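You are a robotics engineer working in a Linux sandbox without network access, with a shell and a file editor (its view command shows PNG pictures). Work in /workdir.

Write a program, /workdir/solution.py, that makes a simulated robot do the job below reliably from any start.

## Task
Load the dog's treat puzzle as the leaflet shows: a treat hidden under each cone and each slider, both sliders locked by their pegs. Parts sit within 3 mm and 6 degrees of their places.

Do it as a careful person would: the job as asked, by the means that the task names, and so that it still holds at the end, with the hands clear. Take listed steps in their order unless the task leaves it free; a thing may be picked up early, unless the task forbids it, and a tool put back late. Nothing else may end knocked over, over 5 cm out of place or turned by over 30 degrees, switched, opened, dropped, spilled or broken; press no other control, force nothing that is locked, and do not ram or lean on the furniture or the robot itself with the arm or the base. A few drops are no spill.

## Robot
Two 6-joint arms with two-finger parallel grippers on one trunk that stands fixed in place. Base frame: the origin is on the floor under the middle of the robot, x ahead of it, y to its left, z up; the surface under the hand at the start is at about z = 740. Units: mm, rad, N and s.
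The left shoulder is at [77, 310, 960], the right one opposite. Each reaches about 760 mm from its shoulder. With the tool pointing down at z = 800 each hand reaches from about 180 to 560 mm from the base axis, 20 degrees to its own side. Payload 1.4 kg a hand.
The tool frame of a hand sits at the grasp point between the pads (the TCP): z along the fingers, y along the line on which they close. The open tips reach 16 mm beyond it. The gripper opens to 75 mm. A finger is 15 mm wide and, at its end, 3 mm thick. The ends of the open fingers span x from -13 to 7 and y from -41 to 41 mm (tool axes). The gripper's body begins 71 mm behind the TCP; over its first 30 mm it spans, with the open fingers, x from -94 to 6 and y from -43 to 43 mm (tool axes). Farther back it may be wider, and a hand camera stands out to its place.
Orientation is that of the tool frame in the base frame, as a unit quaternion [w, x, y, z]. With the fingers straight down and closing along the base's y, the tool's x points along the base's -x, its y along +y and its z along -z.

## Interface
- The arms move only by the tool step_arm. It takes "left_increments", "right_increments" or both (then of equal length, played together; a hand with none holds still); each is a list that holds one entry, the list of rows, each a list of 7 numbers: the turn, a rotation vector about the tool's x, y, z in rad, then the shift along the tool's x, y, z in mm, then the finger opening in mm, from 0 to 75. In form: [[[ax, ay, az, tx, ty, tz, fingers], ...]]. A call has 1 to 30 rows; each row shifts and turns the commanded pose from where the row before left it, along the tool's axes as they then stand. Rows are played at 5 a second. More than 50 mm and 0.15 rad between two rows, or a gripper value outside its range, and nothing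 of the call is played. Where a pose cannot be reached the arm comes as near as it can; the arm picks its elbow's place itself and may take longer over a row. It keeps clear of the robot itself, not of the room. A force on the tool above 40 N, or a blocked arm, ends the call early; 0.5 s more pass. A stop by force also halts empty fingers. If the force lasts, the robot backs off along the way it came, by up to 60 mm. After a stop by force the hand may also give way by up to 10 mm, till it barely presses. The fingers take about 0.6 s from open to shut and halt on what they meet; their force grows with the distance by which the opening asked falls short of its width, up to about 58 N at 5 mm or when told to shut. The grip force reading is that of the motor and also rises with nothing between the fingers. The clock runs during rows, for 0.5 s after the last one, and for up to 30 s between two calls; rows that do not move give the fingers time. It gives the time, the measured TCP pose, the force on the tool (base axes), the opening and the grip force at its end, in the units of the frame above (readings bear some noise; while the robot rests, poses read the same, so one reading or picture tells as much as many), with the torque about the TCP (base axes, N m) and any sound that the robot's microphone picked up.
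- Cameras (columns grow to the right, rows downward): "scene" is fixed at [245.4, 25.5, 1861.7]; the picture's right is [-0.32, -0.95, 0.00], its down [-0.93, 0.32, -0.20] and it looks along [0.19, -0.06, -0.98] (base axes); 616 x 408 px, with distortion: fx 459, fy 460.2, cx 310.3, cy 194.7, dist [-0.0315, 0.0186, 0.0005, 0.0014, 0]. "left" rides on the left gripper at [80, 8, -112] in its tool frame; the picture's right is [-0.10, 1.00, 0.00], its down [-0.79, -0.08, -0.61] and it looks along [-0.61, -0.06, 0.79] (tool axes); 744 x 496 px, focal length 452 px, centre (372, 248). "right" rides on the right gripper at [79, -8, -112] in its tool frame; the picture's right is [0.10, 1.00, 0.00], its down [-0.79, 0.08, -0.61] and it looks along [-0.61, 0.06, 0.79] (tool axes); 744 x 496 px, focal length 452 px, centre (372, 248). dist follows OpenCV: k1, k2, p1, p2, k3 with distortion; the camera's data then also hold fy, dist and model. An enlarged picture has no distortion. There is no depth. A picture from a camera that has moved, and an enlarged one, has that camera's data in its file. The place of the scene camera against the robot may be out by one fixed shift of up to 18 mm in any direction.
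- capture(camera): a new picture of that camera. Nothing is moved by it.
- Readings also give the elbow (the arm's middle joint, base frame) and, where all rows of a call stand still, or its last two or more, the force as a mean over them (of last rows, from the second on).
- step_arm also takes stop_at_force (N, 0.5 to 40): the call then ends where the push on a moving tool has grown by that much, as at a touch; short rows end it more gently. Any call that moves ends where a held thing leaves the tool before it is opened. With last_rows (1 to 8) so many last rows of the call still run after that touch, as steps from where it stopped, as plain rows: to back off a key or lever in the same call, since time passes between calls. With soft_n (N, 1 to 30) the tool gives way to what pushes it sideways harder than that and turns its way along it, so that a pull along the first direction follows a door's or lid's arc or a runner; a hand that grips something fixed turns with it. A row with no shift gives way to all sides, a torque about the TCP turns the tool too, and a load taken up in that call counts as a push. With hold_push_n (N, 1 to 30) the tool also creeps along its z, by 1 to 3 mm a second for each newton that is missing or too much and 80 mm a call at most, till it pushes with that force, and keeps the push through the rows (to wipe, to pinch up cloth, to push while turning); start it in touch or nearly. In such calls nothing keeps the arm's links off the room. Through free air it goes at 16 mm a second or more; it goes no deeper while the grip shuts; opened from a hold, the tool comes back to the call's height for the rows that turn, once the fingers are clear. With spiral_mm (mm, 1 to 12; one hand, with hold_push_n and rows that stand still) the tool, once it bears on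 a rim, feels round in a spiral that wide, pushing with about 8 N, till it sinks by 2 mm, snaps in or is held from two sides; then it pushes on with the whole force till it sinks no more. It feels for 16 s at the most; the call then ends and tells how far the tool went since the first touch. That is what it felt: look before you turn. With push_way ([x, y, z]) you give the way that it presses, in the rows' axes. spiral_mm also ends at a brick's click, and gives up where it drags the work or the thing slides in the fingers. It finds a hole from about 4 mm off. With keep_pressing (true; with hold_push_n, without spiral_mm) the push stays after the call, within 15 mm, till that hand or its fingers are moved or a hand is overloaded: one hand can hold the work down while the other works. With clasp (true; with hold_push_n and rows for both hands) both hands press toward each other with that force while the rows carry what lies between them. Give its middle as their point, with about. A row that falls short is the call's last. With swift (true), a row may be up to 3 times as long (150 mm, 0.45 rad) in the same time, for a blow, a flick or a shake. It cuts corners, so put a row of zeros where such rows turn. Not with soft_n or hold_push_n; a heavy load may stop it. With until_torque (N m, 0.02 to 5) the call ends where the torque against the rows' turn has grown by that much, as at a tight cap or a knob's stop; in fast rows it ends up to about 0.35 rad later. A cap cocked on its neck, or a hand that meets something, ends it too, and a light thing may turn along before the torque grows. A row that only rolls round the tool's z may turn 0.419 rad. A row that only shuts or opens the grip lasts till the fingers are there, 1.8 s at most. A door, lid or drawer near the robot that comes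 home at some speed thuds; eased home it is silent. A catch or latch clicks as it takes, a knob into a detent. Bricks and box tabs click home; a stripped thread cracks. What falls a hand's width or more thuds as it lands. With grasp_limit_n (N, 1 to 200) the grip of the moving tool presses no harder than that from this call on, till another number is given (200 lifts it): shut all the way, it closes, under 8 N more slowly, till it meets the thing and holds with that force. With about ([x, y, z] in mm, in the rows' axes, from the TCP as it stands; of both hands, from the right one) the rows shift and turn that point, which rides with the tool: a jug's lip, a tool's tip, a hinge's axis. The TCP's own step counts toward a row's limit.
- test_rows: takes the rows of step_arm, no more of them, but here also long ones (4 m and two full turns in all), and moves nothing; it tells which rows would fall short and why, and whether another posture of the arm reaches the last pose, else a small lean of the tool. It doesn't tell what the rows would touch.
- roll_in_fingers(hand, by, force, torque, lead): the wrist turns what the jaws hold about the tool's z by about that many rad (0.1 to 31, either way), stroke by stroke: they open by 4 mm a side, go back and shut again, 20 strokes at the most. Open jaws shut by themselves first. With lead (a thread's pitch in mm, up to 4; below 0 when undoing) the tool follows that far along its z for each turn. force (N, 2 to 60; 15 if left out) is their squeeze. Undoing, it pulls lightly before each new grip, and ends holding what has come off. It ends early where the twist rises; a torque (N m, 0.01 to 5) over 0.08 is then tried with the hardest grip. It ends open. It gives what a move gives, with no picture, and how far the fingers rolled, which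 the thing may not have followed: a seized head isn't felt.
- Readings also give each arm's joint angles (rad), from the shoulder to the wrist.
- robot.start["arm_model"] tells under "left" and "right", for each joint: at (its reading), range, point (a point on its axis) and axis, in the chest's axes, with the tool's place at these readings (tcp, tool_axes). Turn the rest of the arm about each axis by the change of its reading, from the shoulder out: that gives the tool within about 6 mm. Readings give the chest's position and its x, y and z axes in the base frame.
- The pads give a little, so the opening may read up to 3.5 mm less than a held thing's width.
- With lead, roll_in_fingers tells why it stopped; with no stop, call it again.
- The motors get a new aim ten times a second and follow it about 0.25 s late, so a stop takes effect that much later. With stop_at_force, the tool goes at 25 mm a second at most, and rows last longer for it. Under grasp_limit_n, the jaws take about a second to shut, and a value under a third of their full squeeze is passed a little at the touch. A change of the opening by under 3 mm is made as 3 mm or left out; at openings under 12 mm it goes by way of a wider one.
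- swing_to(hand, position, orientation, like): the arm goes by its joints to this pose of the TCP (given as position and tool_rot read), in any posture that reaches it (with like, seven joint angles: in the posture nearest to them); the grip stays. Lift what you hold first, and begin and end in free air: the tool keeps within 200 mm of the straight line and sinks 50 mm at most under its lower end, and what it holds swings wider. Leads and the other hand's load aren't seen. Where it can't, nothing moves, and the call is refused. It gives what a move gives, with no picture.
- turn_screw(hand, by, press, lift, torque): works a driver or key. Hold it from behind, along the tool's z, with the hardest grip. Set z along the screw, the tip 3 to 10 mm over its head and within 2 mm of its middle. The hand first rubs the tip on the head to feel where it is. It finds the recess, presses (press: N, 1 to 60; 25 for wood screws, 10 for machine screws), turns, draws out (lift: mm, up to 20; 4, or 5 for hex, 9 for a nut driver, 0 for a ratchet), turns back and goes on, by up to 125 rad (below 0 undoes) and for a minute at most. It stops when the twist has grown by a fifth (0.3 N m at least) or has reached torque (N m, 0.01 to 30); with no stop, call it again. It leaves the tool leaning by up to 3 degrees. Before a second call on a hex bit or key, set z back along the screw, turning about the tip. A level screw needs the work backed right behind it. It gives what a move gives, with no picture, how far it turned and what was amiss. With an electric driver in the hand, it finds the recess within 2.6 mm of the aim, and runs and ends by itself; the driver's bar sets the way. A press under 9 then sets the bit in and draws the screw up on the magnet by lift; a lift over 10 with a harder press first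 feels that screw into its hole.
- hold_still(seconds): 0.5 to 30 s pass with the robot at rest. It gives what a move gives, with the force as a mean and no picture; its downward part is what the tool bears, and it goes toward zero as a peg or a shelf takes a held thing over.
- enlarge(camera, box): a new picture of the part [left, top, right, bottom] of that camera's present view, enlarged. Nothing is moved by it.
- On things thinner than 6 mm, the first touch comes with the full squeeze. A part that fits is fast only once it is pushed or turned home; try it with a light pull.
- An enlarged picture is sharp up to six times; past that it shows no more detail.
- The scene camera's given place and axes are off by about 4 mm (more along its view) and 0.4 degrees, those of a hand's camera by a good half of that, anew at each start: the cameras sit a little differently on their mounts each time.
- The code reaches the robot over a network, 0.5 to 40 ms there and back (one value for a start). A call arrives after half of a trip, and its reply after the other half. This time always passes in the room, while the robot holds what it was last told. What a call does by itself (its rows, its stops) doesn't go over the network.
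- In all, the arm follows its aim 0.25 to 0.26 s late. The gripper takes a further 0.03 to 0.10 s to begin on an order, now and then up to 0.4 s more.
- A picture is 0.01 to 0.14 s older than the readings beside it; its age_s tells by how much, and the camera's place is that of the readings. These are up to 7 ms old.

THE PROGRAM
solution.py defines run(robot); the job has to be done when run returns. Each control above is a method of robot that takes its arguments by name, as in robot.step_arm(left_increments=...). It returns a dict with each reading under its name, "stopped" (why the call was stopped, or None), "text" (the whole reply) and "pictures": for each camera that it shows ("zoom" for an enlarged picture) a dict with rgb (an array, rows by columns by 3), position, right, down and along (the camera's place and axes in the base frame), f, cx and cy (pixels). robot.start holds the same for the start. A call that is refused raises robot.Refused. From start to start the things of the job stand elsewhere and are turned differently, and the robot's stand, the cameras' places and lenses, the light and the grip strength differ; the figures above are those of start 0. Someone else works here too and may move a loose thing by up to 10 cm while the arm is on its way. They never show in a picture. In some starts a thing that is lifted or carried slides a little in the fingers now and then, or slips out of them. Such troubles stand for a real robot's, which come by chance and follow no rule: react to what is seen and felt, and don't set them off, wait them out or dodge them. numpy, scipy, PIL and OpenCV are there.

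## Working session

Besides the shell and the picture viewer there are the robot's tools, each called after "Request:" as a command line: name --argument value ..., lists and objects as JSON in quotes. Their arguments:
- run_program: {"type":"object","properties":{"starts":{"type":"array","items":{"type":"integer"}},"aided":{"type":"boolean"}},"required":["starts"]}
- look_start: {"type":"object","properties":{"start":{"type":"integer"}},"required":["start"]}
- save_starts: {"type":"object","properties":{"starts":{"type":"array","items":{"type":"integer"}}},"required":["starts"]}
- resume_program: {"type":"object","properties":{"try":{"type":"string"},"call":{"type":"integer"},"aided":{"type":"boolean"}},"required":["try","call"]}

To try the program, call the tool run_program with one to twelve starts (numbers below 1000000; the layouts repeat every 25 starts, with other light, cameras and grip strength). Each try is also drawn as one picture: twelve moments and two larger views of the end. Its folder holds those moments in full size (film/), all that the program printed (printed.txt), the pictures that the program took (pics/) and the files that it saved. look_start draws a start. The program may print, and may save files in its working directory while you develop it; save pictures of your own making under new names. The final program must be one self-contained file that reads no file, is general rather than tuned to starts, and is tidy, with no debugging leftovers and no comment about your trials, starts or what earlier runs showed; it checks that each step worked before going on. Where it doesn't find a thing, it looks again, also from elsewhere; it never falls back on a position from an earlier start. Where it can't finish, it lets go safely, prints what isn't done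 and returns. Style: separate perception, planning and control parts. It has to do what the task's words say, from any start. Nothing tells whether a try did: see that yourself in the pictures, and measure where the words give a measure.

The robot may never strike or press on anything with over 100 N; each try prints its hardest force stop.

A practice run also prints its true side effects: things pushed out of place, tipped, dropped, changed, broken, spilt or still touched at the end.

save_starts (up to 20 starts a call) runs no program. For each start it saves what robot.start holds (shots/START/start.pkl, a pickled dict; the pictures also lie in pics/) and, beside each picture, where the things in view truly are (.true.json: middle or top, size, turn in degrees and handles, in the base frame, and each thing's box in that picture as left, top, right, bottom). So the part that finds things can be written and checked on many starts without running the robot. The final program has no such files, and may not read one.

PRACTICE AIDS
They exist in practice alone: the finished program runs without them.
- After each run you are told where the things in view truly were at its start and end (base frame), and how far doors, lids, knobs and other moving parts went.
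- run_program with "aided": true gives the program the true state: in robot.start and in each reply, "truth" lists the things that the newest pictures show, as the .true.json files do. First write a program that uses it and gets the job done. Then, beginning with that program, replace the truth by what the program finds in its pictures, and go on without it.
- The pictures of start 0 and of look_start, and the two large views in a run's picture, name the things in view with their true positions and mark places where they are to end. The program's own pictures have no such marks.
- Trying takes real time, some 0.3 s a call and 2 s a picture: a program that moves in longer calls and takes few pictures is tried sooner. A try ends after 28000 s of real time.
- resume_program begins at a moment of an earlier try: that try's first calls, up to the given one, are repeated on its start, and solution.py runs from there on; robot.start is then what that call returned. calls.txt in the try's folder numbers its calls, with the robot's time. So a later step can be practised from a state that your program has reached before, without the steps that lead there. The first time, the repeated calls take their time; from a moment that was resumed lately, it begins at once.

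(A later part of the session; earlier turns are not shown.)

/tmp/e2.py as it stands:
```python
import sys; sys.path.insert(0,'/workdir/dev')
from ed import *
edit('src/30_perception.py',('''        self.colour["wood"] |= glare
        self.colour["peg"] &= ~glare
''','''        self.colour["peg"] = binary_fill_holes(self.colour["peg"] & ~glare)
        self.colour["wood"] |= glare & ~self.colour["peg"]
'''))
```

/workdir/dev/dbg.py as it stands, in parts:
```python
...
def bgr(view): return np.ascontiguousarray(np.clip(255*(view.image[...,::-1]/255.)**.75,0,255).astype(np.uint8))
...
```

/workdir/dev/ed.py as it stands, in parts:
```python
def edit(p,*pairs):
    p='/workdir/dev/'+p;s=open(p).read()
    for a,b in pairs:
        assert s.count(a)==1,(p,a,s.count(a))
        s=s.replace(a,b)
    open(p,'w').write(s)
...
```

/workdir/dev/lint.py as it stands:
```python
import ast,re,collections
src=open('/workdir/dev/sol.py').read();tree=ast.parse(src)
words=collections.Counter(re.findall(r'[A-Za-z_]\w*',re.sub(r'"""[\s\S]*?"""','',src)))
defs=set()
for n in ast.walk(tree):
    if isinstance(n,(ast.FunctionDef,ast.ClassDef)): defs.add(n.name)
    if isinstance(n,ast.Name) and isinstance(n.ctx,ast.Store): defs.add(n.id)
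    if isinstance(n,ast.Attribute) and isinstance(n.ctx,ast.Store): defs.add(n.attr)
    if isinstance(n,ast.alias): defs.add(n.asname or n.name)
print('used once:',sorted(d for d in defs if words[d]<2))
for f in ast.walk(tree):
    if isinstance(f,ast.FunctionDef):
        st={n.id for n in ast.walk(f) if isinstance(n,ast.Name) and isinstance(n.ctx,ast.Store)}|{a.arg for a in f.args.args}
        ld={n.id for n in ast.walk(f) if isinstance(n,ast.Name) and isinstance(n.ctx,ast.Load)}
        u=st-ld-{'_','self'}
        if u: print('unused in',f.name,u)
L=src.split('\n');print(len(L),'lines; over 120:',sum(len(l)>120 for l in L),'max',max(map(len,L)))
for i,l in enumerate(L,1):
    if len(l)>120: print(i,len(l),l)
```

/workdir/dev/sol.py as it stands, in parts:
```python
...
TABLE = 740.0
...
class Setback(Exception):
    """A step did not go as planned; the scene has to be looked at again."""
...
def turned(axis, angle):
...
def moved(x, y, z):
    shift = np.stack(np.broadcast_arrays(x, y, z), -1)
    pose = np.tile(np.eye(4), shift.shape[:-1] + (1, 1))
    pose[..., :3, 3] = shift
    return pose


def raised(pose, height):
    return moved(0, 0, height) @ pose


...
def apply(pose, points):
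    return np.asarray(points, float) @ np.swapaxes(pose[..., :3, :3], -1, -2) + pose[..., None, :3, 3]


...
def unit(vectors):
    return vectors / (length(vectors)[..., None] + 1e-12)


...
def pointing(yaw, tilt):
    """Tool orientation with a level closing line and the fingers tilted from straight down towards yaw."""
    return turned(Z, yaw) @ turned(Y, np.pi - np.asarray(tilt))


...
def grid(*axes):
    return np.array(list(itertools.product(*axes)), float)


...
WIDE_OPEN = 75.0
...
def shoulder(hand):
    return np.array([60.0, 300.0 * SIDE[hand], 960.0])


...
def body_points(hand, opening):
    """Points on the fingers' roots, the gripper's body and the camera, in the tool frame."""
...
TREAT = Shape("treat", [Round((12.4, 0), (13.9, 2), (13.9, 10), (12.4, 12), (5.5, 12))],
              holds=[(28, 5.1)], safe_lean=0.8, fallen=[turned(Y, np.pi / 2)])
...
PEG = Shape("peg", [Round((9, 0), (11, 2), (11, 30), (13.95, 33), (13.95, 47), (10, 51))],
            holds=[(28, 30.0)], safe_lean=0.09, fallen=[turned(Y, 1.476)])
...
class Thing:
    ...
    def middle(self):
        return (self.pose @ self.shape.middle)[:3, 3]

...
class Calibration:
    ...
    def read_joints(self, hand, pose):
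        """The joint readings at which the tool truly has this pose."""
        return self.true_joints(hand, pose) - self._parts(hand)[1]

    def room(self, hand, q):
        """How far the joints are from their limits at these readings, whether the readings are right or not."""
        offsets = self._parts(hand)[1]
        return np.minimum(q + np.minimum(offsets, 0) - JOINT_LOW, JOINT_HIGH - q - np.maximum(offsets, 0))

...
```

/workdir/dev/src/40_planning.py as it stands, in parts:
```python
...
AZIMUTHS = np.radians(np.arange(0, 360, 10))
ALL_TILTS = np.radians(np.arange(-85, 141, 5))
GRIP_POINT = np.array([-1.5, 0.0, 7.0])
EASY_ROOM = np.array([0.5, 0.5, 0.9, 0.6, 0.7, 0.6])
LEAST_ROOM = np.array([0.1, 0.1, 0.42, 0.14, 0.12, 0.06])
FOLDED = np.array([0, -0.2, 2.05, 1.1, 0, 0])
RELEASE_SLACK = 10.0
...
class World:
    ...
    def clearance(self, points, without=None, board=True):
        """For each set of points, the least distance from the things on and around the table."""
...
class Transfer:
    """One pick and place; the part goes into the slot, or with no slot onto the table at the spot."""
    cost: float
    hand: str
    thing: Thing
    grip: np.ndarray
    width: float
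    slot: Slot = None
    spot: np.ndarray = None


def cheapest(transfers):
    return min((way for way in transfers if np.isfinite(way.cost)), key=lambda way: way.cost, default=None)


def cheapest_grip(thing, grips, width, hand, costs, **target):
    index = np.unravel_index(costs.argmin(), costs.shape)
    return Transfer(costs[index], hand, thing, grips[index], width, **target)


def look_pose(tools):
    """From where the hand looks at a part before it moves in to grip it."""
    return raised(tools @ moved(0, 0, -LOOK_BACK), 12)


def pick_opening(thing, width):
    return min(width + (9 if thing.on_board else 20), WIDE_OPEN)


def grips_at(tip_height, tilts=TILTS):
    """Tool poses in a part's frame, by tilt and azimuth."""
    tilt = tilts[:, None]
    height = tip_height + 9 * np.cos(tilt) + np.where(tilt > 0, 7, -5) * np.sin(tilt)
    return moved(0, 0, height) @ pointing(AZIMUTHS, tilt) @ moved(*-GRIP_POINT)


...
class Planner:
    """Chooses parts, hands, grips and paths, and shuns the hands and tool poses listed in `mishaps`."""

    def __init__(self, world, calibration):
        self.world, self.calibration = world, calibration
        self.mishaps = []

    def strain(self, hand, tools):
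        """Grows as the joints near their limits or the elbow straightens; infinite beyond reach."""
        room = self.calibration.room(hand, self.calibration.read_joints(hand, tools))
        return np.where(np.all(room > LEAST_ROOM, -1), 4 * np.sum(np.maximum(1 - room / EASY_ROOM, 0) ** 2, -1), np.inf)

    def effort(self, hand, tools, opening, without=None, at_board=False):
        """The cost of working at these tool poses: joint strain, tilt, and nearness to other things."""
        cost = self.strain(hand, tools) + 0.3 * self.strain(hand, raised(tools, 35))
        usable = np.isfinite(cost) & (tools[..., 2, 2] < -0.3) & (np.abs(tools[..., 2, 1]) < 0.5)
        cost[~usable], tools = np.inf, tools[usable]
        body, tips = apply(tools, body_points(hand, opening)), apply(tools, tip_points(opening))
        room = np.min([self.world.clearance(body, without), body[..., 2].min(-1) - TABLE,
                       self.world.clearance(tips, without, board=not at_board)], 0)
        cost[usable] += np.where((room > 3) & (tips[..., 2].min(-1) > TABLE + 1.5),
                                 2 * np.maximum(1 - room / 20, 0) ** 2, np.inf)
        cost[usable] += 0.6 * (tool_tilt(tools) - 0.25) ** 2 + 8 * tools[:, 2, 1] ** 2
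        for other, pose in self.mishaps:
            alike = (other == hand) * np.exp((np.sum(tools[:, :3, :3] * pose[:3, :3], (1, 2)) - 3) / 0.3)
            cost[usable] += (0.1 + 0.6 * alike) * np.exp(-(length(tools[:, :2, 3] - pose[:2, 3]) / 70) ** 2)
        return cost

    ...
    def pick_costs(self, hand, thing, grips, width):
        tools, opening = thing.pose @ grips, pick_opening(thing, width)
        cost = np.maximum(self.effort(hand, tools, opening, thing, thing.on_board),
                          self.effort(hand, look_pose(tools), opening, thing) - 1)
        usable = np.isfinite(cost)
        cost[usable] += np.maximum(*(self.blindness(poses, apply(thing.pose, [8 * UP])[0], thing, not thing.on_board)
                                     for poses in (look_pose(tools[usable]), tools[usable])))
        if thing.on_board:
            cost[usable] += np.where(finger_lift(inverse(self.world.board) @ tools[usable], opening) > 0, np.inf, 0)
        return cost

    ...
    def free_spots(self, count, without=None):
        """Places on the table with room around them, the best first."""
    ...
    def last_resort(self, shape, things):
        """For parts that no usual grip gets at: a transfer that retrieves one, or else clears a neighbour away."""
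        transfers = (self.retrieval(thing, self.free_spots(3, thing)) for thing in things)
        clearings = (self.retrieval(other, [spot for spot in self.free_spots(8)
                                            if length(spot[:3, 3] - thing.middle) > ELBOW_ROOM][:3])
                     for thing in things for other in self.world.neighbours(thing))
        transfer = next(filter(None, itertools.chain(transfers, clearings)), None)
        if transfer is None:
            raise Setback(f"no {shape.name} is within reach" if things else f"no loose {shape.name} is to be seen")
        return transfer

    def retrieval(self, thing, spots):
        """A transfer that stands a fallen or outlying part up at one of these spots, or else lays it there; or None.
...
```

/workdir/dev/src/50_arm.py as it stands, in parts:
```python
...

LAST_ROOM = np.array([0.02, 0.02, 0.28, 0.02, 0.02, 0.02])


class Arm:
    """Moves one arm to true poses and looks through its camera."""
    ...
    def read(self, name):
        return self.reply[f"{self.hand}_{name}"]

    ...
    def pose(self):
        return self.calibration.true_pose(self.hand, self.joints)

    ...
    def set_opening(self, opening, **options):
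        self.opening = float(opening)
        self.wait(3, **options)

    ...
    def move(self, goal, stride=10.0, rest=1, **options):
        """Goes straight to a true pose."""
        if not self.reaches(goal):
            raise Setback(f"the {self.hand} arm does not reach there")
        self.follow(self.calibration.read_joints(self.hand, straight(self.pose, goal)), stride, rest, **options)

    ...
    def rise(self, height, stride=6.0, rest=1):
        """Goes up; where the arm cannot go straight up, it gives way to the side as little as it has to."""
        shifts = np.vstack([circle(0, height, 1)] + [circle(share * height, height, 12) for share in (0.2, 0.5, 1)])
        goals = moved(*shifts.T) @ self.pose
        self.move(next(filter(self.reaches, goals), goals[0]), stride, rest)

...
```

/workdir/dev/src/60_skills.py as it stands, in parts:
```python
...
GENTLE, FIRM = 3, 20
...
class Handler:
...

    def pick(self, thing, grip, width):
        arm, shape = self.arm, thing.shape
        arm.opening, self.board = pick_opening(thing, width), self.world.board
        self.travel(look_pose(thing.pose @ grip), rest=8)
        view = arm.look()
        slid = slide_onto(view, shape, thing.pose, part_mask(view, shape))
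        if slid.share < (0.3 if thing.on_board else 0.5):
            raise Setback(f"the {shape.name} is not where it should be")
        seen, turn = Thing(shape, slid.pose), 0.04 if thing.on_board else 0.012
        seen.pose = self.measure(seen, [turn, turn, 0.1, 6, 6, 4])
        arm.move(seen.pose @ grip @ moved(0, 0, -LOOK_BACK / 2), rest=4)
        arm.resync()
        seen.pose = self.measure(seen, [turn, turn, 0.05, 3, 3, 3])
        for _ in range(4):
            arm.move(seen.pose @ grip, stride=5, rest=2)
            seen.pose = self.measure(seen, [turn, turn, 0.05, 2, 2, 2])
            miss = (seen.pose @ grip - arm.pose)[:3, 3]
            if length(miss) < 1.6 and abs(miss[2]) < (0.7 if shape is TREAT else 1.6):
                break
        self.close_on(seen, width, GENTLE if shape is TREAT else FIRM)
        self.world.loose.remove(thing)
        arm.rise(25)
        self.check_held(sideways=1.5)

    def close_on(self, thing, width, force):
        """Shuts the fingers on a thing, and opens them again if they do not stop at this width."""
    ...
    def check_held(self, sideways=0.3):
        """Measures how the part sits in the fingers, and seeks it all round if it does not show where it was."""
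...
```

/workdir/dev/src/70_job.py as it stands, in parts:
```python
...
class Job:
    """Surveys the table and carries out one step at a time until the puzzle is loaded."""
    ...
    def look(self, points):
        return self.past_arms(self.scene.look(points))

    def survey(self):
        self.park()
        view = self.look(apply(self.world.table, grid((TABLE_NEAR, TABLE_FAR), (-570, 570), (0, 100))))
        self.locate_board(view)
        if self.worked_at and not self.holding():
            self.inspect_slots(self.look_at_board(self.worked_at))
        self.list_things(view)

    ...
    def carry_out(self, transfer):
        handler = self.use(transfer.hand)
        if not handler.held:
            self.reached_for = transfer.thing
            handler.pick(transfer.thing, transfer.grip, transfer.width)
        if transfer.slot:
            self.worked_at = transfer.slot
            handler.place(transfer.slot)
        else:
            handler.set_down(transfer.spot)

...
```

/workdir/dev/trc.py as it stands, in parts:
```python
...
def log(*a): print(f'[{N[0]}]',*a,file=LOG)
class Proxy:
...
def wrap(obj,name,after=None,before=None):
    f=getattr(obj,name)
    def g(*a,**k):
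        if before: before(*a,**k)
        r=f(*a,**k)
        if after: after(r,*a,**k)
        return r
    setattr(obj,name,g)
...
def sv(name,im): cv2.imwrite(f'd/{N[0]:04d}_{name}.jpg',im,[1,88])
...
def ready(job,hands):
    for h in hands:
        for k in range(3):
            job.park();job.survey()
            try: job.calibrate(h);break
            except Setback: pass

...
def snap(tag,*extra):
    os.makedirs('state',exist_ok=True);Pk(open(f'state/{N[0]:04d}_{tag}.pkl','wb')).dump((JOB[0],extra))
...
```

```bash
cd /workdir/dev; cat e2.py res.py dbg.py ed.py; ls *.py; cat ../runs/053_start12/calls.txt | head -20
```

```text
from trc import *
def run(robot):
    sol.run(Proxy(robot))
import sys,os
os.system('python3 /workdir/dev/build.py')
run,n=sys.argv[1:3]
open('/workdir/solution.py','w').write(f'''import sys
sys.path.insert(0,'/workdir/dev')
from trc import *
def run(robot):
    job,_=restore(Proxy(robot),'/workdir/runs/{run}/state/{int(n):04d}_step.pkl')
    job.setbacks=[]
    {sys.argv[3] if len(sys.argv)>3 else 'pass'}
    job.do()
''')
from sol import *
import pickle
np.set_printoptions(precision=2,suppress=True,linewidth=170)
def bgr(view): return np.ascontiguousarray(np.clip(255*(view.image[...,::-1]/255.)**.75,0,255).astype(np.uint8))
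def dots(im,px,col,r=16):
    for p in px:
        if np.abs(p).max()<3000: cv2.circle(im,tuple(np.rint(p*16).astype(int).tolist()),r,col,-1,cv2.LINE_AA,4)
    return im
def draw_part(view,shape,pose,im=None):
    im=bgr(view) if im is None else im
    P,px,n,o=part_edges(view,shape,pose);dots(im,px[o],(0,255,0));return dots(im,px[~o],(255,255,0))
def draw_board(view,pose,im=None):
    im=bgr(view) if im is None else im
    P,px,n,o=board_edges(view,pose);return dots(im,px,(255,0,0))
def label(im,t): cv2.putText(im,t,(5,im.shape[0]-10),0,.7,(255,0,255),2);return im
SH={'treat':TREAT,'cone':CONE,'peg':PEG,'slider':SLIDER}
def edit(p,*pairs):
    p='/workdir/dev/'+p;s=open(p).read()
    for a,b in pairs:
        assert s.count(a)==1,(p,a,s.count(a))
        s=s.replace(a,b)
    open(p,'w').write(s)
def between(p,a,b,new):
    p='/workdir/dev/'+p;s=open(p).read();i=s.index(a);j=s.index(b,i) if b else len(s);open(p,'w').write(s[:i]+new+s[j:])
a1.py
a2.py
a3.py
a4.py
a5.py
acc.py
base.py
build.py
dbg.py
e1.py
e10.py
e11.py
e12.py
e2.py
e3.py
e4.py
e5.py
e6.py
e7.py
e8.py
e9.py
ed.py
final_053.py
lint.py
mont.py
off.py
p1.py
res.py
slips.py
sol.py
t1.py
t2.py
t3.py
t4.py
t5.py
t6.py
t7.py
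t8.py
t9.py
trc.py
v0.py
1 2.2 s step_arm
2 7.1 s step_arm
3 7.1 s enlarge
4 7.1 s enlarge
5 7.2 s enlarge
6 7.2 s enlarge
7 13.3 s step_arm
8 13.3 s capture
9 13.3 s enlarge
10 18.2 s step_arm
11 18.2 s capture
12 22.9 s step_arm
13 22.9 s capture
14 27.4 s step_arm
15 27.4 s capture
16 34.0 s step_arm
17 34.0 s enlarge
18 34.0 s enlarge
19 34.0 s enlarge
20 34.0 s enlarge
```

```bash
cd /workdir/dev; cat trc.py; cat e12.py
```

```text
"""debug monkeypatches"""
from dbg import *
import sol,time,os
LOG=open('log.txt','w',buffering=1);N=[0];TR=[None];REC={}
D=np.array([57.3,57.3,57.3,1,1,1])
def log(*a): print(f'[{N[0]}]',*a,file=LOG)
class Proxy:
    verbose=0
    def __init__(s,r): s.r=r;s.start=r.start;s.Refused=r.Refused
    def __getattr__(s,name):
        f=getattr(s.r,name)
        def g(**k):
            r=f(**k);N[0]+=1
            if 'truth' in r: TR[0]=r['truth']
            if name=='step_arm':
                h='left' if 'left_increments' in k else 'right';rows=k[h+'_increments'][0]
                o={a:b for a,b in k.items() if 'incr' not in a}
                s.last=f"  step {h[0]} n={len(rows)} t={r['time_s']:.0f} {o or ''} F={np.array(r[h+'_contact_force'])} w={r[h+'_width']} g={r[h+'_grasp_force']}"+(f" STOP {r['stopped']}" if r['stopped'] else '')
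                extra=[l for l in r['text'].split('\n') if not l.startswith(('left','right','time_s','chest'))]
                extra+=[l for l in r['text'].split('\n') if 'out of reach' in l]
                if extra: log('  TEXT',' / '.join(extra)[:400])
                if getattr(s,'verbose',0): log(r['text'],[k for k in r])
            return r
        return g
def wrap(obj,name,after=None,before=None):
    f=getattr(obj,name)
    def g(*a,**k):
        if before: before(*a,**k)
        r=f(*a,**k)
        if after: after(r,*a,**k)
        return r
    setattr(obj,name,g)
os.makedirs('d',exist_ok=True)
def sv(name,im): cv2.imwrite(f'd/{N[0]:04d}_{name}.jpg',im,[1,88])
def rec(kind,view,**k):
    pickle.dump(dict(kind=kind,n=N[0],pic=view.pic,pose=view.pose,white=view.white,covered=np.packbits(view.covered),board=view.board,**k),open(f'd/{N[0]:04d}_{kind}.pkl','wb'))
def a_view(r,self,picture,pose,white): self.pic={k:picture[k] for k in ('f','cx','cy')};self.pic['png']=cv2.imencode('.png',picture['rgb'])[1];self.white=white
wrap(View,'__init__',a_view)
wrap(Arm,'play',lambda r,s,*a,**k:log(s.robot.last,'lag',(s.reading-s.command)[:3,3],'q',np.degrees(s.joints).round()))
def a_part(f,view,shape,guess,doubt,*a,**k):
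    if QUIET[0]: return
    log(f' fit {shape.name} {f.matched}/{f.expected}',change_between(guess,f.pose)*D,'at',f.pose[:3,3]);sv(shape.name,label(draw_part(view,shape,f.pose),str(N[0])));rec('part',view,shape=shape.name,guess=guess,doubt=doubt,fit=f.pose)
wrap(sol,'fit_part',a_part)
def a_board(f,view,guess,doubt,*a,**k):
    if view.eye[2]>1200: return
    log(f' fit board {f.matched}/{f.expected}',change_between(guess,f.pose)*D);sv('board',label(draw_board(view,f.pose),str(N[0])));rec('board',view,guess=guess,doubt=doubt,fit=f.pose)
wrap(sol,'fit_board',a_board)
QUIET=[0]
def a_slide(r,v,sh,g,*a):
    if not QUIET[0]: log(' slide',(r.pose-g)[:3,3],round(r.share,2));sv('look',draw_part(v,sh,r.pose));rec('look',v,shape=sh.name,guess=g)
wrap(sol,'slide_onto',a_slide)
def a_search(f,view,shape,guesses,doubt):
    QUIET[0]=0;g=guesses[len(guesses)//2];log(f' SEARCH {shape.name} {f.matched}/{f.expected}',change_between(g,f.pose)*D);sv('search',label(draw_part(view,shape,f.pose),str(N[0])));rec('search',view,shape=shape.name,guesses=guesses,doubt=doubt,fit=f.pose)
wrap(sol,'search_part',a_search,lambda *a:QUIET.__setitem__(0,1))
wrap(sol,'refind_board',lambda f,view,guess:(log(f' refind board {f.matched}/{f.expected}',change_between(guess,f.pose)*D),sv('board',label(draw_board(view,f.pose),str(N[0]))),rec('refind',view,guess=guess,fit=f.pose)))
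wrap(sol,'fingertip_shift',lambda r,v,tool,o:(log(' tips',r),sv('tips',bgr(v)),rec('tips',v,tool=tool,opening=o)))
def tilt(g): return int(round(np.degrees(np.arctan2(-g[2,0],-g[2,2]))))
wrap(Planner,'next_transfer',lambda t,s,*a,**k:log('TRANSFER',t and (t.hand,t.thing.shape.name,t.thing.pose[:3,3],'tilt',tilt(t.grip),t.slot and t.slot.name,round(t.cost,2))))
wrap(Planner,'retrieval',lambda t,s,*a,**k:log('NO RETRIEVAL') if t is None else log('RIGHTING',t.hand,'width',t.width,t.thing.shape.name,t.thing.middle,'lean',np.degrees(lean(t.thing.pose)).round(),'grip tilt',tilt(t.grip),'world tilt',tilt(t.thing.pose@t.grip),'to',t.spot[:3,3],'lean',np.degrees(lean(t.spot)).round(),round(t.cost,2)))
wrap(Handler,'examine',lambda r,s,t,p:log('EXAMINED',s.hand,t.shape.name,t.middle,'axis',t.pose[:3,2],t in s.world.loose))
def a_held(r,s,*a,**k):
    if s.held is None: return
    h=s.held.pose;p=s.arm.pose@h;o=''
    if s.board is not None: b=inverse(s.board)@p;o=f'on board {b[:3,3]} axis {b[:2,2]*57.3} yaw {np.degrees(heading(b)):.1f}'
    log('  held',h[:3,3],'ax',h[:3,2],o)
wrap(Handler,'check_held',a_held)
def truth_on_board():
    T=TR[0] or [];b=[t for t in T if 'board' in t['name']]
    if not b: return
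    B=on_table(*b[0]['centre'][:2],np.radians(b[0]['yaw']));o=[]
    for t in T:
        p=apply(inverse(B),[t['centre']])[0]
        if t is not b[0] and abs(p[0])<170 and abs(p[1])<110: o.append(f"{t['name'].split()[-1]} {p.round(1)} t{t['tilt']}")
    log('  TRUTH board',b[0]['centre'],b[0]['yaw'],'; '.join(o))
def a_survey(r,s,*a,**k):
    w=s.world;log('SURVEY board',w.board[:2,3],np.degrees(heading(w.board)).round(1),[(t.shape.name[0]+('' if t.upright else f'/{np.degrees(lean(t.pose)):.0f}')+'B'*int(t.on_board),*t.middle[:2].round().astype(int).tolist()) for t in w.loose],'placed',' '.join(f'{x.shape.name[0]}{w.offset(x).round(1)}' for x in w.placed));truth_on_board()
wrap(Job,'survey',a_survey)
def odd():
    o=[(t['name'].split()[-1],t['centre'],t['tilt']) for t in TR[0] or [] if t.get('tilt',0)>8]
    if o: log('  TILTED',o)
wrap(Job,'survey',lambda *a:odd())
wrap(SceneCamera,'look',lambda v,s,p:(sv('scene',bgr(v)),rec('scene',v)))
wrap(Handler,'look_around',lambda r,s,p:log('LOOK_AROUND',s.hand,p[:3,3],[(t.shape.name[0],*t.pose[:3,3].round().astype(int).tolist()) for t in s.world.loose]))
for n in ('pick','place','set_down','release','align','insert','slide','centre_treat','reach_slider','let_go','seat'): wrap(Handler,n,before=lambda s,*a,n=n,**k:log(n.upper()))
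_init=Setback.__init__
def _sb(s,*a): log('SETBACK',*a);_init(s,*a)
Setback.__init__=_sb
def ready(job,hands):
    for h in hands:
        for k in range(3):
            job.park();job.survey()
            try: job.calibrate(h);break
            except Setback: pass

wrap(Arm,'stir',before=lambda s,r:log('STIR',r))

JOB=[None]
wrap(Job,'__init__',lambda r,s,*a:JOB.__setitem__(0,s))
class Pk(pickle.Pickler):
    def persistent_id(s,o):
        if isinstance(o,Proxy): return ('robot',0)
        if isinstance(o,Slot): return ('slot',o.name)
        if isinstance(o,Shape): return ('shape',o.name)
        if isinstance(o,np.ndarray) and o.ndim==3 and o.dtype==np.uint8: return ('img',o.shape)
def snap(tag,*extra):
    os.makedirs('state',exist_ok=True);Pk(open(f'state/{N[0]:04d}_{tag}.pkl','wb')).dump((JOB[0],extra))
def restore(robot,path):
    class U(pickle.Unpickler):
        def persistent_load(s,p): return robot if p[0]=='robot' else np.zeros(p[1],np.uint8) if p[0]=='img' else SH[p[1]] if p[0]=='shape' else [x for x in SLOTS if x.name==p[1]][0]
    job,extra=U(open(path,'rb')).load();job.world.platform=job.calibration.robot_pose;JOB[0]=job;N[0]=int(os.path.basename(path)[:4]);return job,extra
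wrap(Job,'step',before=lambda s:snap('step'))
wrap(Handler,'place',before=lambda s,slot:snap('place',s,slot),after=lambda r,s,slot:snap('placed',s,slot))

def a_seat(f,view,slot,place):
    shape=slot.shape
    b=inverse(view.board)@f.pose;cov=coverage(view,shape,f.pose);who='scene' if view.eye[2]>1200 else 'hand'
    log(f' seated {who} {shape.name} {f.matched}/{f.expected} score {f.score:.0f} cov {cov:.2f}',b[:3,3],np.degrees(heading(b)).round(1));
    if who=='hand': sv('seat'+who,label(draw_part(view,shape,f.pose,draw_board(view,view.board)),str(N[0])));rec('seat'+who,view,shape=shape.name,slot=slot.name,place=place,fit=f.pose)
wrap(sol,'fit_seated',a_seat)
wrap(Planner,'stroking',lambda r,s,slot:log('STROKING',slot.name,r[0],tilt(r[1]),np.degrees(bearing(r[1])).round()))
wrap(Planner,'sliding',lambda r,s,slot:log('SLIDING',slot.name,r[0],tilt(r[1]),np.degrees(bearing(r[1])).round()))
wrap(sol,'fit_tipped',lambda f,view,slot:(log(f' tipped {f.matched}/{f.expected}',apply(inverse(view.board)@f.pose,[(0,0,6)]),f.pose[:3,2]),sv('tipped',label(draw_part(view,TREAT,f.pose),str(N[0])))))
wrap(Handler,'drag',before=lambda s,c,g:log('DRAG',g))
def a_track(r,s):
    if s.arm.opening==0 and not s.held: log('  tip',(inverse(s.board)@s.arm.pose@moved(5.5,0,TIP))[:3,3])
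wrap(Handler,'track_board',a_track)
from trc import *
_fb=sol.find_board
def run(robot):
    b=[t for t in robot.start['truth'] if 'board' in t['name']][0]
    if b['centre'][0]>600 and robot.start['pictures']['scene']['position'][2]>1200:
        sol.find_board=lambda v,k:None
        sol.MOST_STEPS=5
    wrap(Handler,'look_for_board',lambda f,s,p:log('LOOK_FOR_BOARD',s.hand,p[:3,3],f and (f.matched,f.expected,f.pose[:3,3],np.degrees(heading(f.pose)))))
    sol.run(Proxy(robot))
```

```bash
cd /workdir/dev; cp -r src src_final053; cat > p1.py <<'E'
from ed import *
edit('src/40_planning.py',
('''LEAST_ROOM = np.array([0.1, 0.1, 0.42, 0.14, 0.12, 0.06])
''','''LAST_ROOM = np.array([0.02, 0.02, 0.24, 0.02, 0.02, 0.02])
'''),
('''GRIP_POINT = np.array([-1.5, 0.0, 7.0])
''','''GRIP_POINT = np.array([-1.5, 0.0, 7.0])
PINCH_POINT = np.array([3.5, 0.0, 8.0])
'''),
('''    """One pick and place; the part goes into the slot, or with no slot onto the table at the spot."""
''','''    """One pick and place; the part goes into the slot, or with no slot onto the table at the spot.

    A part that is `drawn` is only pinched, and goes there in a straight line just over the table.
    """
'''),
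('''    spot: np.ndarray = None
''','''    spot: np.ndarray = None
    drawn: bool = False
'''),
('''listed in `mishaps`."""

''','''listed in `mishaps`."""
    LEAST_ROOM, LEAST_DIP, MOST_ROLL = np.array([0.1, 0.1, 0.42, 0.14, 0.12, 0.06]), 0.3, 0.5

'''),
('''        return np.where(np.all(room > LEAST_ROOM, -1), 4 * np.sum(np.maximum(1 - room / EASY_ROOM, 0) ** 2, -1), np.inf)
''','''        cost = 4 * np.sum(np.maximum(1 - room / EASY_ROOM, 0) ** 2, -1)
        return np.where(np.all(room > self.LEAST_ROOM, -1), cost, np.inf)
'''),
('''(tools[..., 2, 2] < -0.3) & (np.abs(tools[..., 2, 1]) < 0.5)''','''(tools[..., 2, 2] < -self.LEAST_DIP) & (np.abs(tools[..., 2, 1]) < self.MOST_ROLL)'''),
('''        """For parts that no usual grip gets at: a transfer that retrieves one, or else clears a neighbour away."""
        transfers = (self.retrieval(thing, self.free_spots(3, thing)) for thing in things)
''','''        """For parts that no usual grip gets at: a transfer that retrieves one, draws it in or clears a neighbour away."""
        transfers = (self.retrieval(thing, self.free_spots(3, thing))
                     or FarPlanner(self.world, self.calibration).drawing_in(thing) for thing in things)
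'''),
)
open('src/40_planning.py','a').write('''
class FarPlanner(Planner):
    """Plans beyond the usual reach, with the hand nearly level and rolled so that its camera clears the table."""
    LEAST_ROOM, LEAST_DIP, MOST_ROLL = LAST_ROOM, 0.1, 0.8

    def drawing_in(self, thing):
        """A transfer that pinches the top of a standing part slantwise and draws it to a nearer spot; or None."""
        if thing.on_board or not thing.upright:
            return None
        turn, tilt, roll = grid(AZIMUTHS, np.radians(np.arange(62, 84)), (-np.pi / 4, np.pi / 4)).T
        grips = moved(0, 0, thing.shape.height - 11) @ pointing(turn, tilt) @ turned(Z, roll) @ moved(*-PINCH_POINT)
        hand = "left" if thing.middle[1] > 0 else "right"
        picks = self.pick_costs(hand, thing, grips, thing.shape.width)
        usable = np.isfinite(picks)
        return cheapest(self._drawings(hand, thing, grips[usable], picks[usable])) if usable.any() else None

    def _drawings(self, hand, thing, grips, picks):
        shape, inward = thing.shape, unit((shoulder(hand) - thing.middle) * (1, 1, 0))
        for turn, distance in grid(np.linspace(-0.6, 0.6, 5), (50, 80, 110)):
            shifts = np.outer(np.linspace(0, distance, 8), apply(turned(Z, turn), [inward]))
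            places = moved(*shifts.T) @ thing.pose
            if self.world.clearance(apply(places, shape.corners), thing).min() > 0:
                tools = places[:, None] @ grips
                way = self.effort(hand, np.concatenate([tools, look_pose(tools[-1:])]), WIDE_OPEN / 1.5, thing)
                later = self.pick_costs(hand, Thing(shape, places[-1]), grips_at(shape.tip_height), shape.width)
                costs = picks + way[1:].max(0) + min(later.min(), 10)
                yield cheapest_grip(thing, grips, shape.width, hand, costs, spot=places[-1], drawn=True)


''')
edit('src/50_arm.py',('''LAST_ROOM = np.array([0.02, 0.02, 0.28, 0.02, 0.02, 0.02])


''',''))
edit('src/60_skills.py',
('''    def pick(self, thing, grip, width):
        arm, shape''','''    def approach(self, thing, grip, width):
        """Servos the open fingers round a thing, and returns it as the hand's camera sees it."""
        arm, shape'''),
('''                break
        self.close_on(seen, width, GENTLE if shape is TREAT else FIRM)
        self.world.loose.remove(thing)
        arm.rise(25)
        self.check_held(sideways=1.5)
''','''                break
        return seen

    def pick(self, thing, grip, width):
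        self.close_on(self.approach(thing, grip, width), width, GENTLE if thing.shape is TREAT else FIRM)
        self.world.loose.remove(thing)
        self.arm.rise(25)
        self.check_held(sideways=1.5)

    def draw_in(self, thing, grip, spot):
        """Pinches a far part and takes it to the spot just over the table, without turning the hand."""
        self.approach(thing, grip, thing.shape.width)
        arm, start, opening = self.arm, self.arm.pose, self.arm.opening
        end = moved(*(spot - thing.pose)[:3, 3]) @ start
        try:
            arm.set_opening(0, grasp_limit_n=GENTLE)
            for goal in (raised(start, 4), raised(end, 4), end):
                if arm.read("width") < 5:
                    raise Setback(f"the {thing.shape.name} is not in the fingers")
                arm.move(goal, stride=5, rest=2)
            thing.pose = spot
        finally:
            arm.set_opening(opening)
            arm.move(look_pose(arm.pose), stride=5)
'''))
edit('src/70_job.py',
('''        if not handler.held:
            self.reached_for = transfer.thing
            handler.pick''','''        if transfer.drawn:
            handler.draw_in(transfer.thing, transfer.grip, transfer.spot)
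            return
        if not handler.held:
            self.reached_for = transfer.thing
            handler.pick'''))
E
python3 p1.py; tail -c 200 src_final053/40_planning.py | cat -A | tail -4
cat > e13.py <<'E'
from trc import *
wrap(FarPlanner,'drawing_in',lambda t,s,th:log('DRAWING',t and (t.hand,t.thing.middle,'to',t.spot[:3,3],round(t.cost,2),'grip',(t.thing.pose@t.grip)[:3,:3].round(2).tolist(),'q',s.calibration.room(t.hand,s.calibration.read_joints(t.hand,t.thing.pose@t.grip)))))
def pegs(): log('  PEGS',[(t['centre'],t['tilt']) for t in TR[0] or [] if 'peg' in t['name']])
def run(robot):
    job=Job(Proxy(robot))
    job.survey();ready(job,['left','right'])
    snap('step')
    far(job)
def far(job):
    thing=max((t for t in job.world.loose if t.shape is PEG),key=lambda t:t.middle[0])
    t0=time.time();tr=job.planner.last_resort(PEG,[thing]);log('plan time',time.time()-t0)
    arm=job.handlers[tr.hand].arm
    def after(r,s,*a,**k):
        if s.opening==0: sv('pinch',bgr(s.look()));pegs();log('   body z',apply(s.pose,body_points(s.hand,40))[:,2].min()-TABLE)
    wrap(Arm,'play',after)
    try: job.carry_out(tr)
    except Setback: pass
    sv('after',bgr(arm.look()));pegs()
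    job.survey();pegs()
E
python3 build.py e13; python3 lint.py
```

```text
            worth[seen[best]] /= 8$
            yield options[best]$
$
$
used once: ['run']
unused in edges {'_eye'}
2439 lines; over 120: 1 max 122
1416 122         """For parts that no usual grip gets at: a transfer that retrieves one, draws it in or clears a neighbour away."""
```

Request:
run_program --starts '[19]' --aided true

```text
start 19: the program ran to its end; ended at 113 s after 74 calls; force stops 0; side effects: none; picture: runs/056_start19/film.png
truly, at the start (base frame, mm): puzzle board middle [439.0, -213.0, 756.0], turned -174.0 degrees; round dog treat middle [377.0, 14.0, 746.0], turned -103.0 degrees; round dog treat middle [446.0, 60.0, 746.0], turned -112.0 degrees; round dog treat middle [373.0, 88.0, 746.0], turned -44.0 degrees; round dog treat middle [446.0, -441.0, 746.0], turned -53.0 degrees; round dog treat middle [520.0, -545.0, 746.0], turned -139.0 degrees; puzzle cone middle [536.0, -24.0, 764.0], turned -118.0 degrees; puzzle cone middle [533.0, 141.0, 764.0], turned -86.0 degrees; puzzle cone middle [626.0, -581.0, 764.0], turned -146.0 degrees; puzzle slider middle [640.0, -6.0, 756.0], turned -17.0 degrees; locking peg middle [785.0, 97.0, 765.0], turned 70.0 degrees; puzzle slider middle [631.0, -417.0, 756.0], turned 111.0 degrees; locking peg middle [552.0, -425.0, 765.0], turned 179.0 degrees
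truly, at the end (base frame, mm): puzzle board middle [439.0, -213.0, 756.0], turned -174.0 degrees; round dog treat middle [377.0, 14.0, 746.0], turned -103.0 degrees; round dog treat middle [446.0, 60.0, 746.0], turned -112.0 degrees; round dog treat middle [373.0, 88.0, 746.0], turned -44.0 degrees; round dog treat middle [446.0, -441.0, 746.0], turned -53.0 degrees; round dog treat middle [520.0, -545.0, 746.0], turned -139.0 degrees; puzzle cone middle [536.0, -24.0, 764.0], turned -118.0 degrees; puzzle cone middle [533.0, 141.0, 764.0], turned -86.0 degrees; puzzle cone middle [626.0, -581.0, 764.0], turned -146.0 degrees; puzzle slider middle [640.0, -6.0, 756.0], turned -17.0 degrees; locking peg middle [684.0, 127.0, 766.0], turned 69.0 degrees; puzzle slider middle [631.0, -417.0, 756.0], turned 111.0 degrees; locking peg middle [552.0, -425.0, 765.0], turned 179.0 degrees
```

```bash
cd /workdir/runs/056_start19; sed -n '/DRAWING/,$p' log.txt | cut -c1-260; ls d | tail -30; ls state
```

```text
[42] DRAWING ('left', array([792.66,  86.61, 765.5 ]), 'to', array([687.05, 117.37, 740.  ]), np.float64(10.77), 'grip', [[0.14, 0.56, 0.81], [0.73, 0.49, -0.47], [-0.66, 0.66, -0.34]], 'q', array([2.23, 0.46, 0.33, 1.33, 1.29, 1.19]))
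[42] plan time 0.9833500385284424
[44]   step l n=4 t=74  F=[-2.   1.4  1. ] w=48.0 g=0.1 lag [-2.53 -2.21  1.72] q [-15.  70.  63. -25.  14.  50.]
[45]  slide [ 0.01 -0.35 -2.95] 0.94
[46]  fit peg 171/208 [ 0.34 -0.06 -0.01 -3.1   3.51  0.84] at [789.57  89.77 737.89]
[47]   step l n=10 t=77  F=[-1.7  0.4  0.7] w=48.0 g=0.0 lag [0.5  1.22 0.53] q [-15.  78.  52. -21.  14.  50.]
[48]  fit peg 155/185 [ 0.31 -0.14 -0.01  0.95  1.35 -0.51] at [790.51  91.11 737.39]
[49]   step l n=18 t=82  F=[-3.1  0.8  1.2] w=48.0 g=0.1 lag [ 0.34 -0.05  1.37] q [-15.  86.  36. -14.  14.  51.]
[50]  fit peg 159/185 [ 0.06  0.2   0.04  0.15 -1.44 -0.26] at [790.66  89.67 737.12]
[51]   step l n=6 t=84  F=[-3.   1.1  0.2] w=48.0 g=0.1 lag [0.85 0.16 2.28] q [-15.  86.  35. -13.  14.  51.]
[52]  fit peg 159/185 [ 0.14  0.06  0.01 -0.01 -0.7   0.08] at [790.65  88.96 737.2 ]
[53]   step l n=4 t=85  F=[-3.1  1.8  0.2] w=48.0 g=0.1 lag [ 0.43 -0.72  1.59] q [-16.  87.  34. -12.  14.  51.]
[54]  fit peg 163/185 [-0.1   0.04  0.01  0.15 -0.36 -0.19] at [790.8   88.6  737.01]
[55]   step l n=4 t=87  F=[-3.   1.1  0.7] w=48.0 g=0.1 lag [ 0.55 -0.83  1.47] q [-16.  87.  34. -12.  14.  51.]
[56]  fit peg 162/185 [ 0.05 -0.02 -0.01  0.15  0.05  0.05] at [790.95  88.65 737.06]
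[57]   step l n=3 t=89 {'grasp_limit_n': 3} F=[ 3.7 -0.4  0.4] w=29.8 g=3.4 lag [ 1.35 -0.83  2.57] q [-16.  87.  34. -12.  14.  51.]
[58]   PEGS [([787.0, 99.0, 766.0], 3), ([552.0, -425.0, 765.0], 0)]
[58]    body z 17.939400410828284
[59]   step l n=5 t=91  F=[ 3.8 -0.7 -1. ] w=29.8 g=3.1 lag [-0.24 -0.22 -2.1 ] q [-16.  87.  34. -11.  14.  51.]
[60]   PEGS [([785.0, 98.0, 766.0], 3), ([552.0, -425.0, 765.0], 0)]
[60]    body z 20.43687954282791
[62]   step l n=10 t=100  F=[ 2.4 -0.5 -1.2] w=29.4 g=3.6 lag [-0.36 -0.17 -1.33] q [-15.  60.  92. -43.  15.  51.]
[63]   PEGS [([682.0, 126.0, 766.0], 3), ([552.0, -425.0, 765.0], 0)]
[63]    body z 21.285549296104136
[64]   step l n=4 t=102  F=[-1.9 -0.2  2.3] w=29.4 g=2.9 lag [ 0.26 -0.15  1.89] q [-15.  61.  92. -44.  15.  51.]
[65]   PEGS [([683.0, 126.0, 766.0], 3), ([552.0, -425.0, 765.0], 0)]
[65]    body z 20.000881004529788
[66]   step l n=3 t=103  F=[-0.3 -0.3  1.4] w=47.7 g=0.0 lag [0.36 0.55 0.49] q [-15.  61.  92. -44.  15.  51.]
[67]   step l n=12 t=106  F=[ 2.2 -0.8 -1.2] w=47.7 g=0.1 lag [-0.59  1.39 -2.67] q [-14.  52. 105. -47.  16.  52.]
[68]   PEGS [([684.0, 127.0, 766.0], 0), ([552.0, -425.0, 765.0], 0)]
[69]   step l n=8 t=108  F=[ 1.3 -0.3 -1.6] w=47.7 g=0.0 lag [ 0.3   0.43 -0.75] q [-14.  46. 105. -42.  16.  52.]
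[70]   step l n=23 t=113  F=[ 0.1 -0.3 -0.4] w=47.7 g=0.2 lag [2.21 4.2  1.89] q [ 16. -11. 116.  63.  -0.   1.]
[74] SURVEY board [ 444.58 -221.51] -174.6 [('t', 524, -554), ('t', 450, -450), ('t', 383, 6), ('t/90', 381, 75), ('t', 454, 51), ('s', 636, -426), ('s', 647, -17), ('p', 558, -433), ('p', 693, 119), ('c', 633, -591), ('c', 543, -32), ('c', 540, 132)] placed 
[74]   TRUTH board [439.0, -213.0, 756.0] -174.0 
[74]   PEGS [([684.0, 127.0, 766.0], 0), ([552.0, -425.0, 765.0], 0)]
0031_tips.pkl
0033_board.jpg
0033_board.pkl
0035_board.jpg
0035_board.pkl
0037_board.jpg
0037_board.pkl
0042_scene.jpg
0042_scene.pkl
0045_look.jpg
0045_look.pkl
0046_part.pkl
0046_peg.jpg
0048_part.pkl
0048_peg.jpg
0050_part.pkl
0050_peg.jpg
0052_part.pkl
0052_peg.jpg
0054_part.pkl
0054_peg.jpg
0056_part.pkl
0056_peg.jpg
0058_pinch.jpg
0060_pinch.jpg
0063_pinch.jpg
0065_pinch.jpg
0068_after.jpg
0074_scene.jpg
0074_scene.pkl
0042_step.pkl
```

View /workdir/runs/056_start19/film.png

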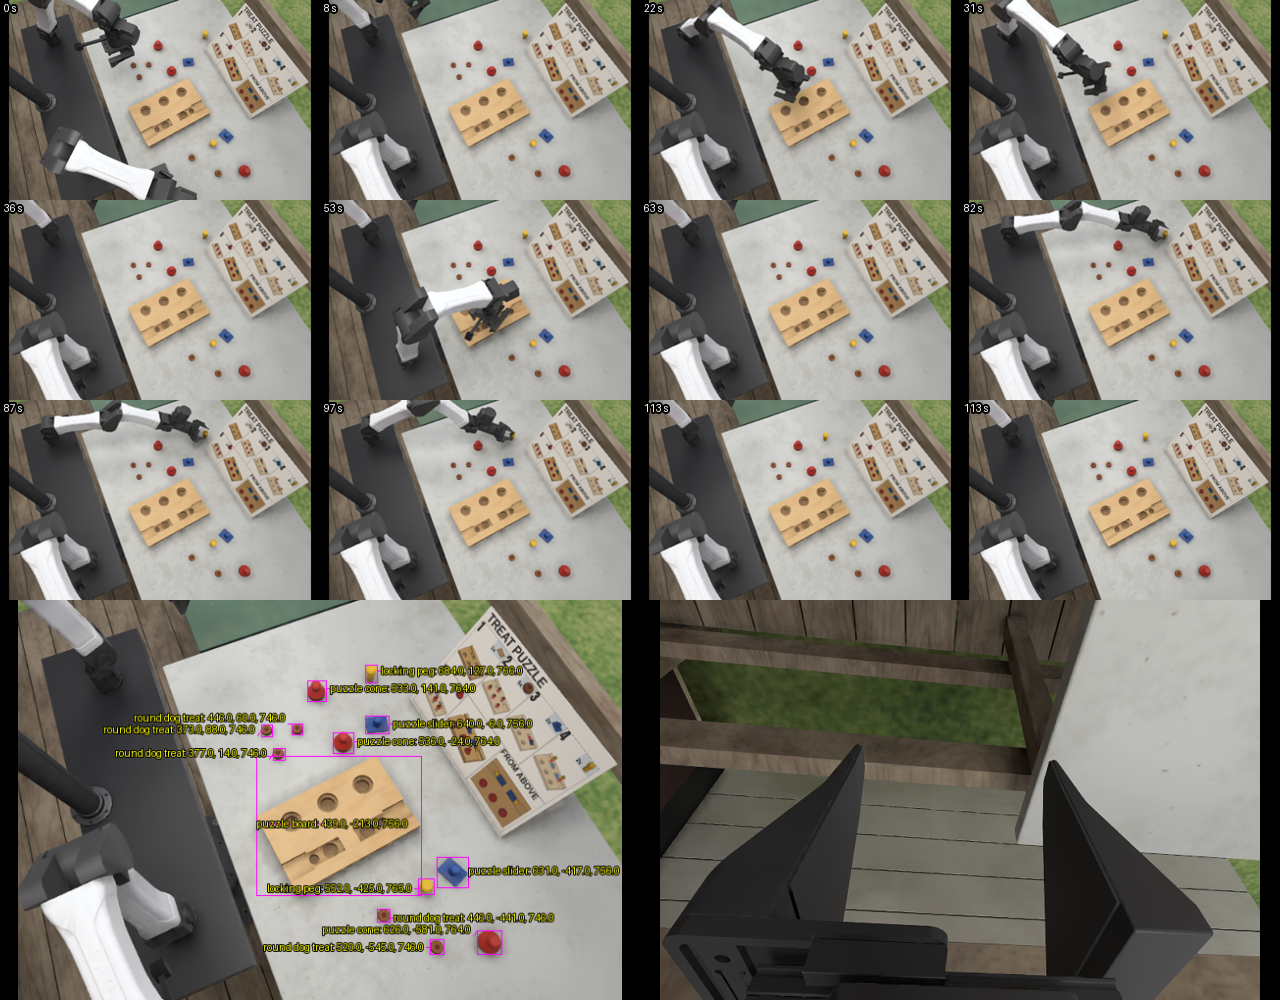

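```bash
cd /workdir/dev; cat > p1.py <<'E'
from ed import *
edit('src/40_planning.py',
('''    LEAST_ROOM, LEAST_DIP, MOST_ROLL = np.array([0.1, 0.1, 0.42, 0.14, 0.12, 0.06]), 0.3, 0.5
''','''    LEAST_ROOM, LEAST_DIP, MOST_ROLL, EASY_GAP = np.array([0.1, 0.1, 0.42, 0.14, 0.12, 0.06]), 0.3, 0.5, 20
'''),
('''2 * np.maximum(1 - room / 20, 0) ** 2, np.inf)''','''2 * np.maximum(1 - room / self.EASY_GAP, 0) ** 2, np.inf)'''),
('''    LEAST_ROOM, LEAST_DIP, MOST_ROLL = LAST_ROOM, 0.1, 0.8
''','''    LEAST_ROOM, LEAST_DIP, MOST_ROLL, EASY_GAP = LAST_ROOM, 0.1, 0.8, 13
'''),
('''        """For parts that no usual grip gets at: a transfer that retrieves one, draws it in or clears a neighbour away."""
''','''        """For parts that no usual grip gets at: a transfer that retrieves one, draws it in or moves a neighbour."""
'''),
('''        shape, inward = thing.shape, unit((shoulder(hand) - thing.middle) * (1, 1, 0))
''','''        shape, opening = thing.shape, pick_opening(thing, thing.shape.width)
        inward = unit((shoulder(hand) - thing.middle) * (1, 1, 0))
'''),
('WIDE_OPEN / 1.5, thing)','opening, thing)'),
)
edit('src/60_skills.py',('(raised(start, 4), raised(end, 4), end)','(raised(start, 9), raised(end, 9), raised(end, 1))'))
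E
python3 p1.py; python3 build.py e13; python3 lint.py; cd ../runs/053_start12; grep -n . calls.txt | wc -l; ls film
```

```text
used once: ['run']
unused in edges {'_eye'}
2440 lines; over 120: 0 max 120
694
00_0s.png
01_48s.png
02_77s.png
03_124s.png
04_179s.png
05_223s.png
06_310s.png
07_390s.png
08_543s.png
09_758s.png
10_853s.png
11_976s.png
```

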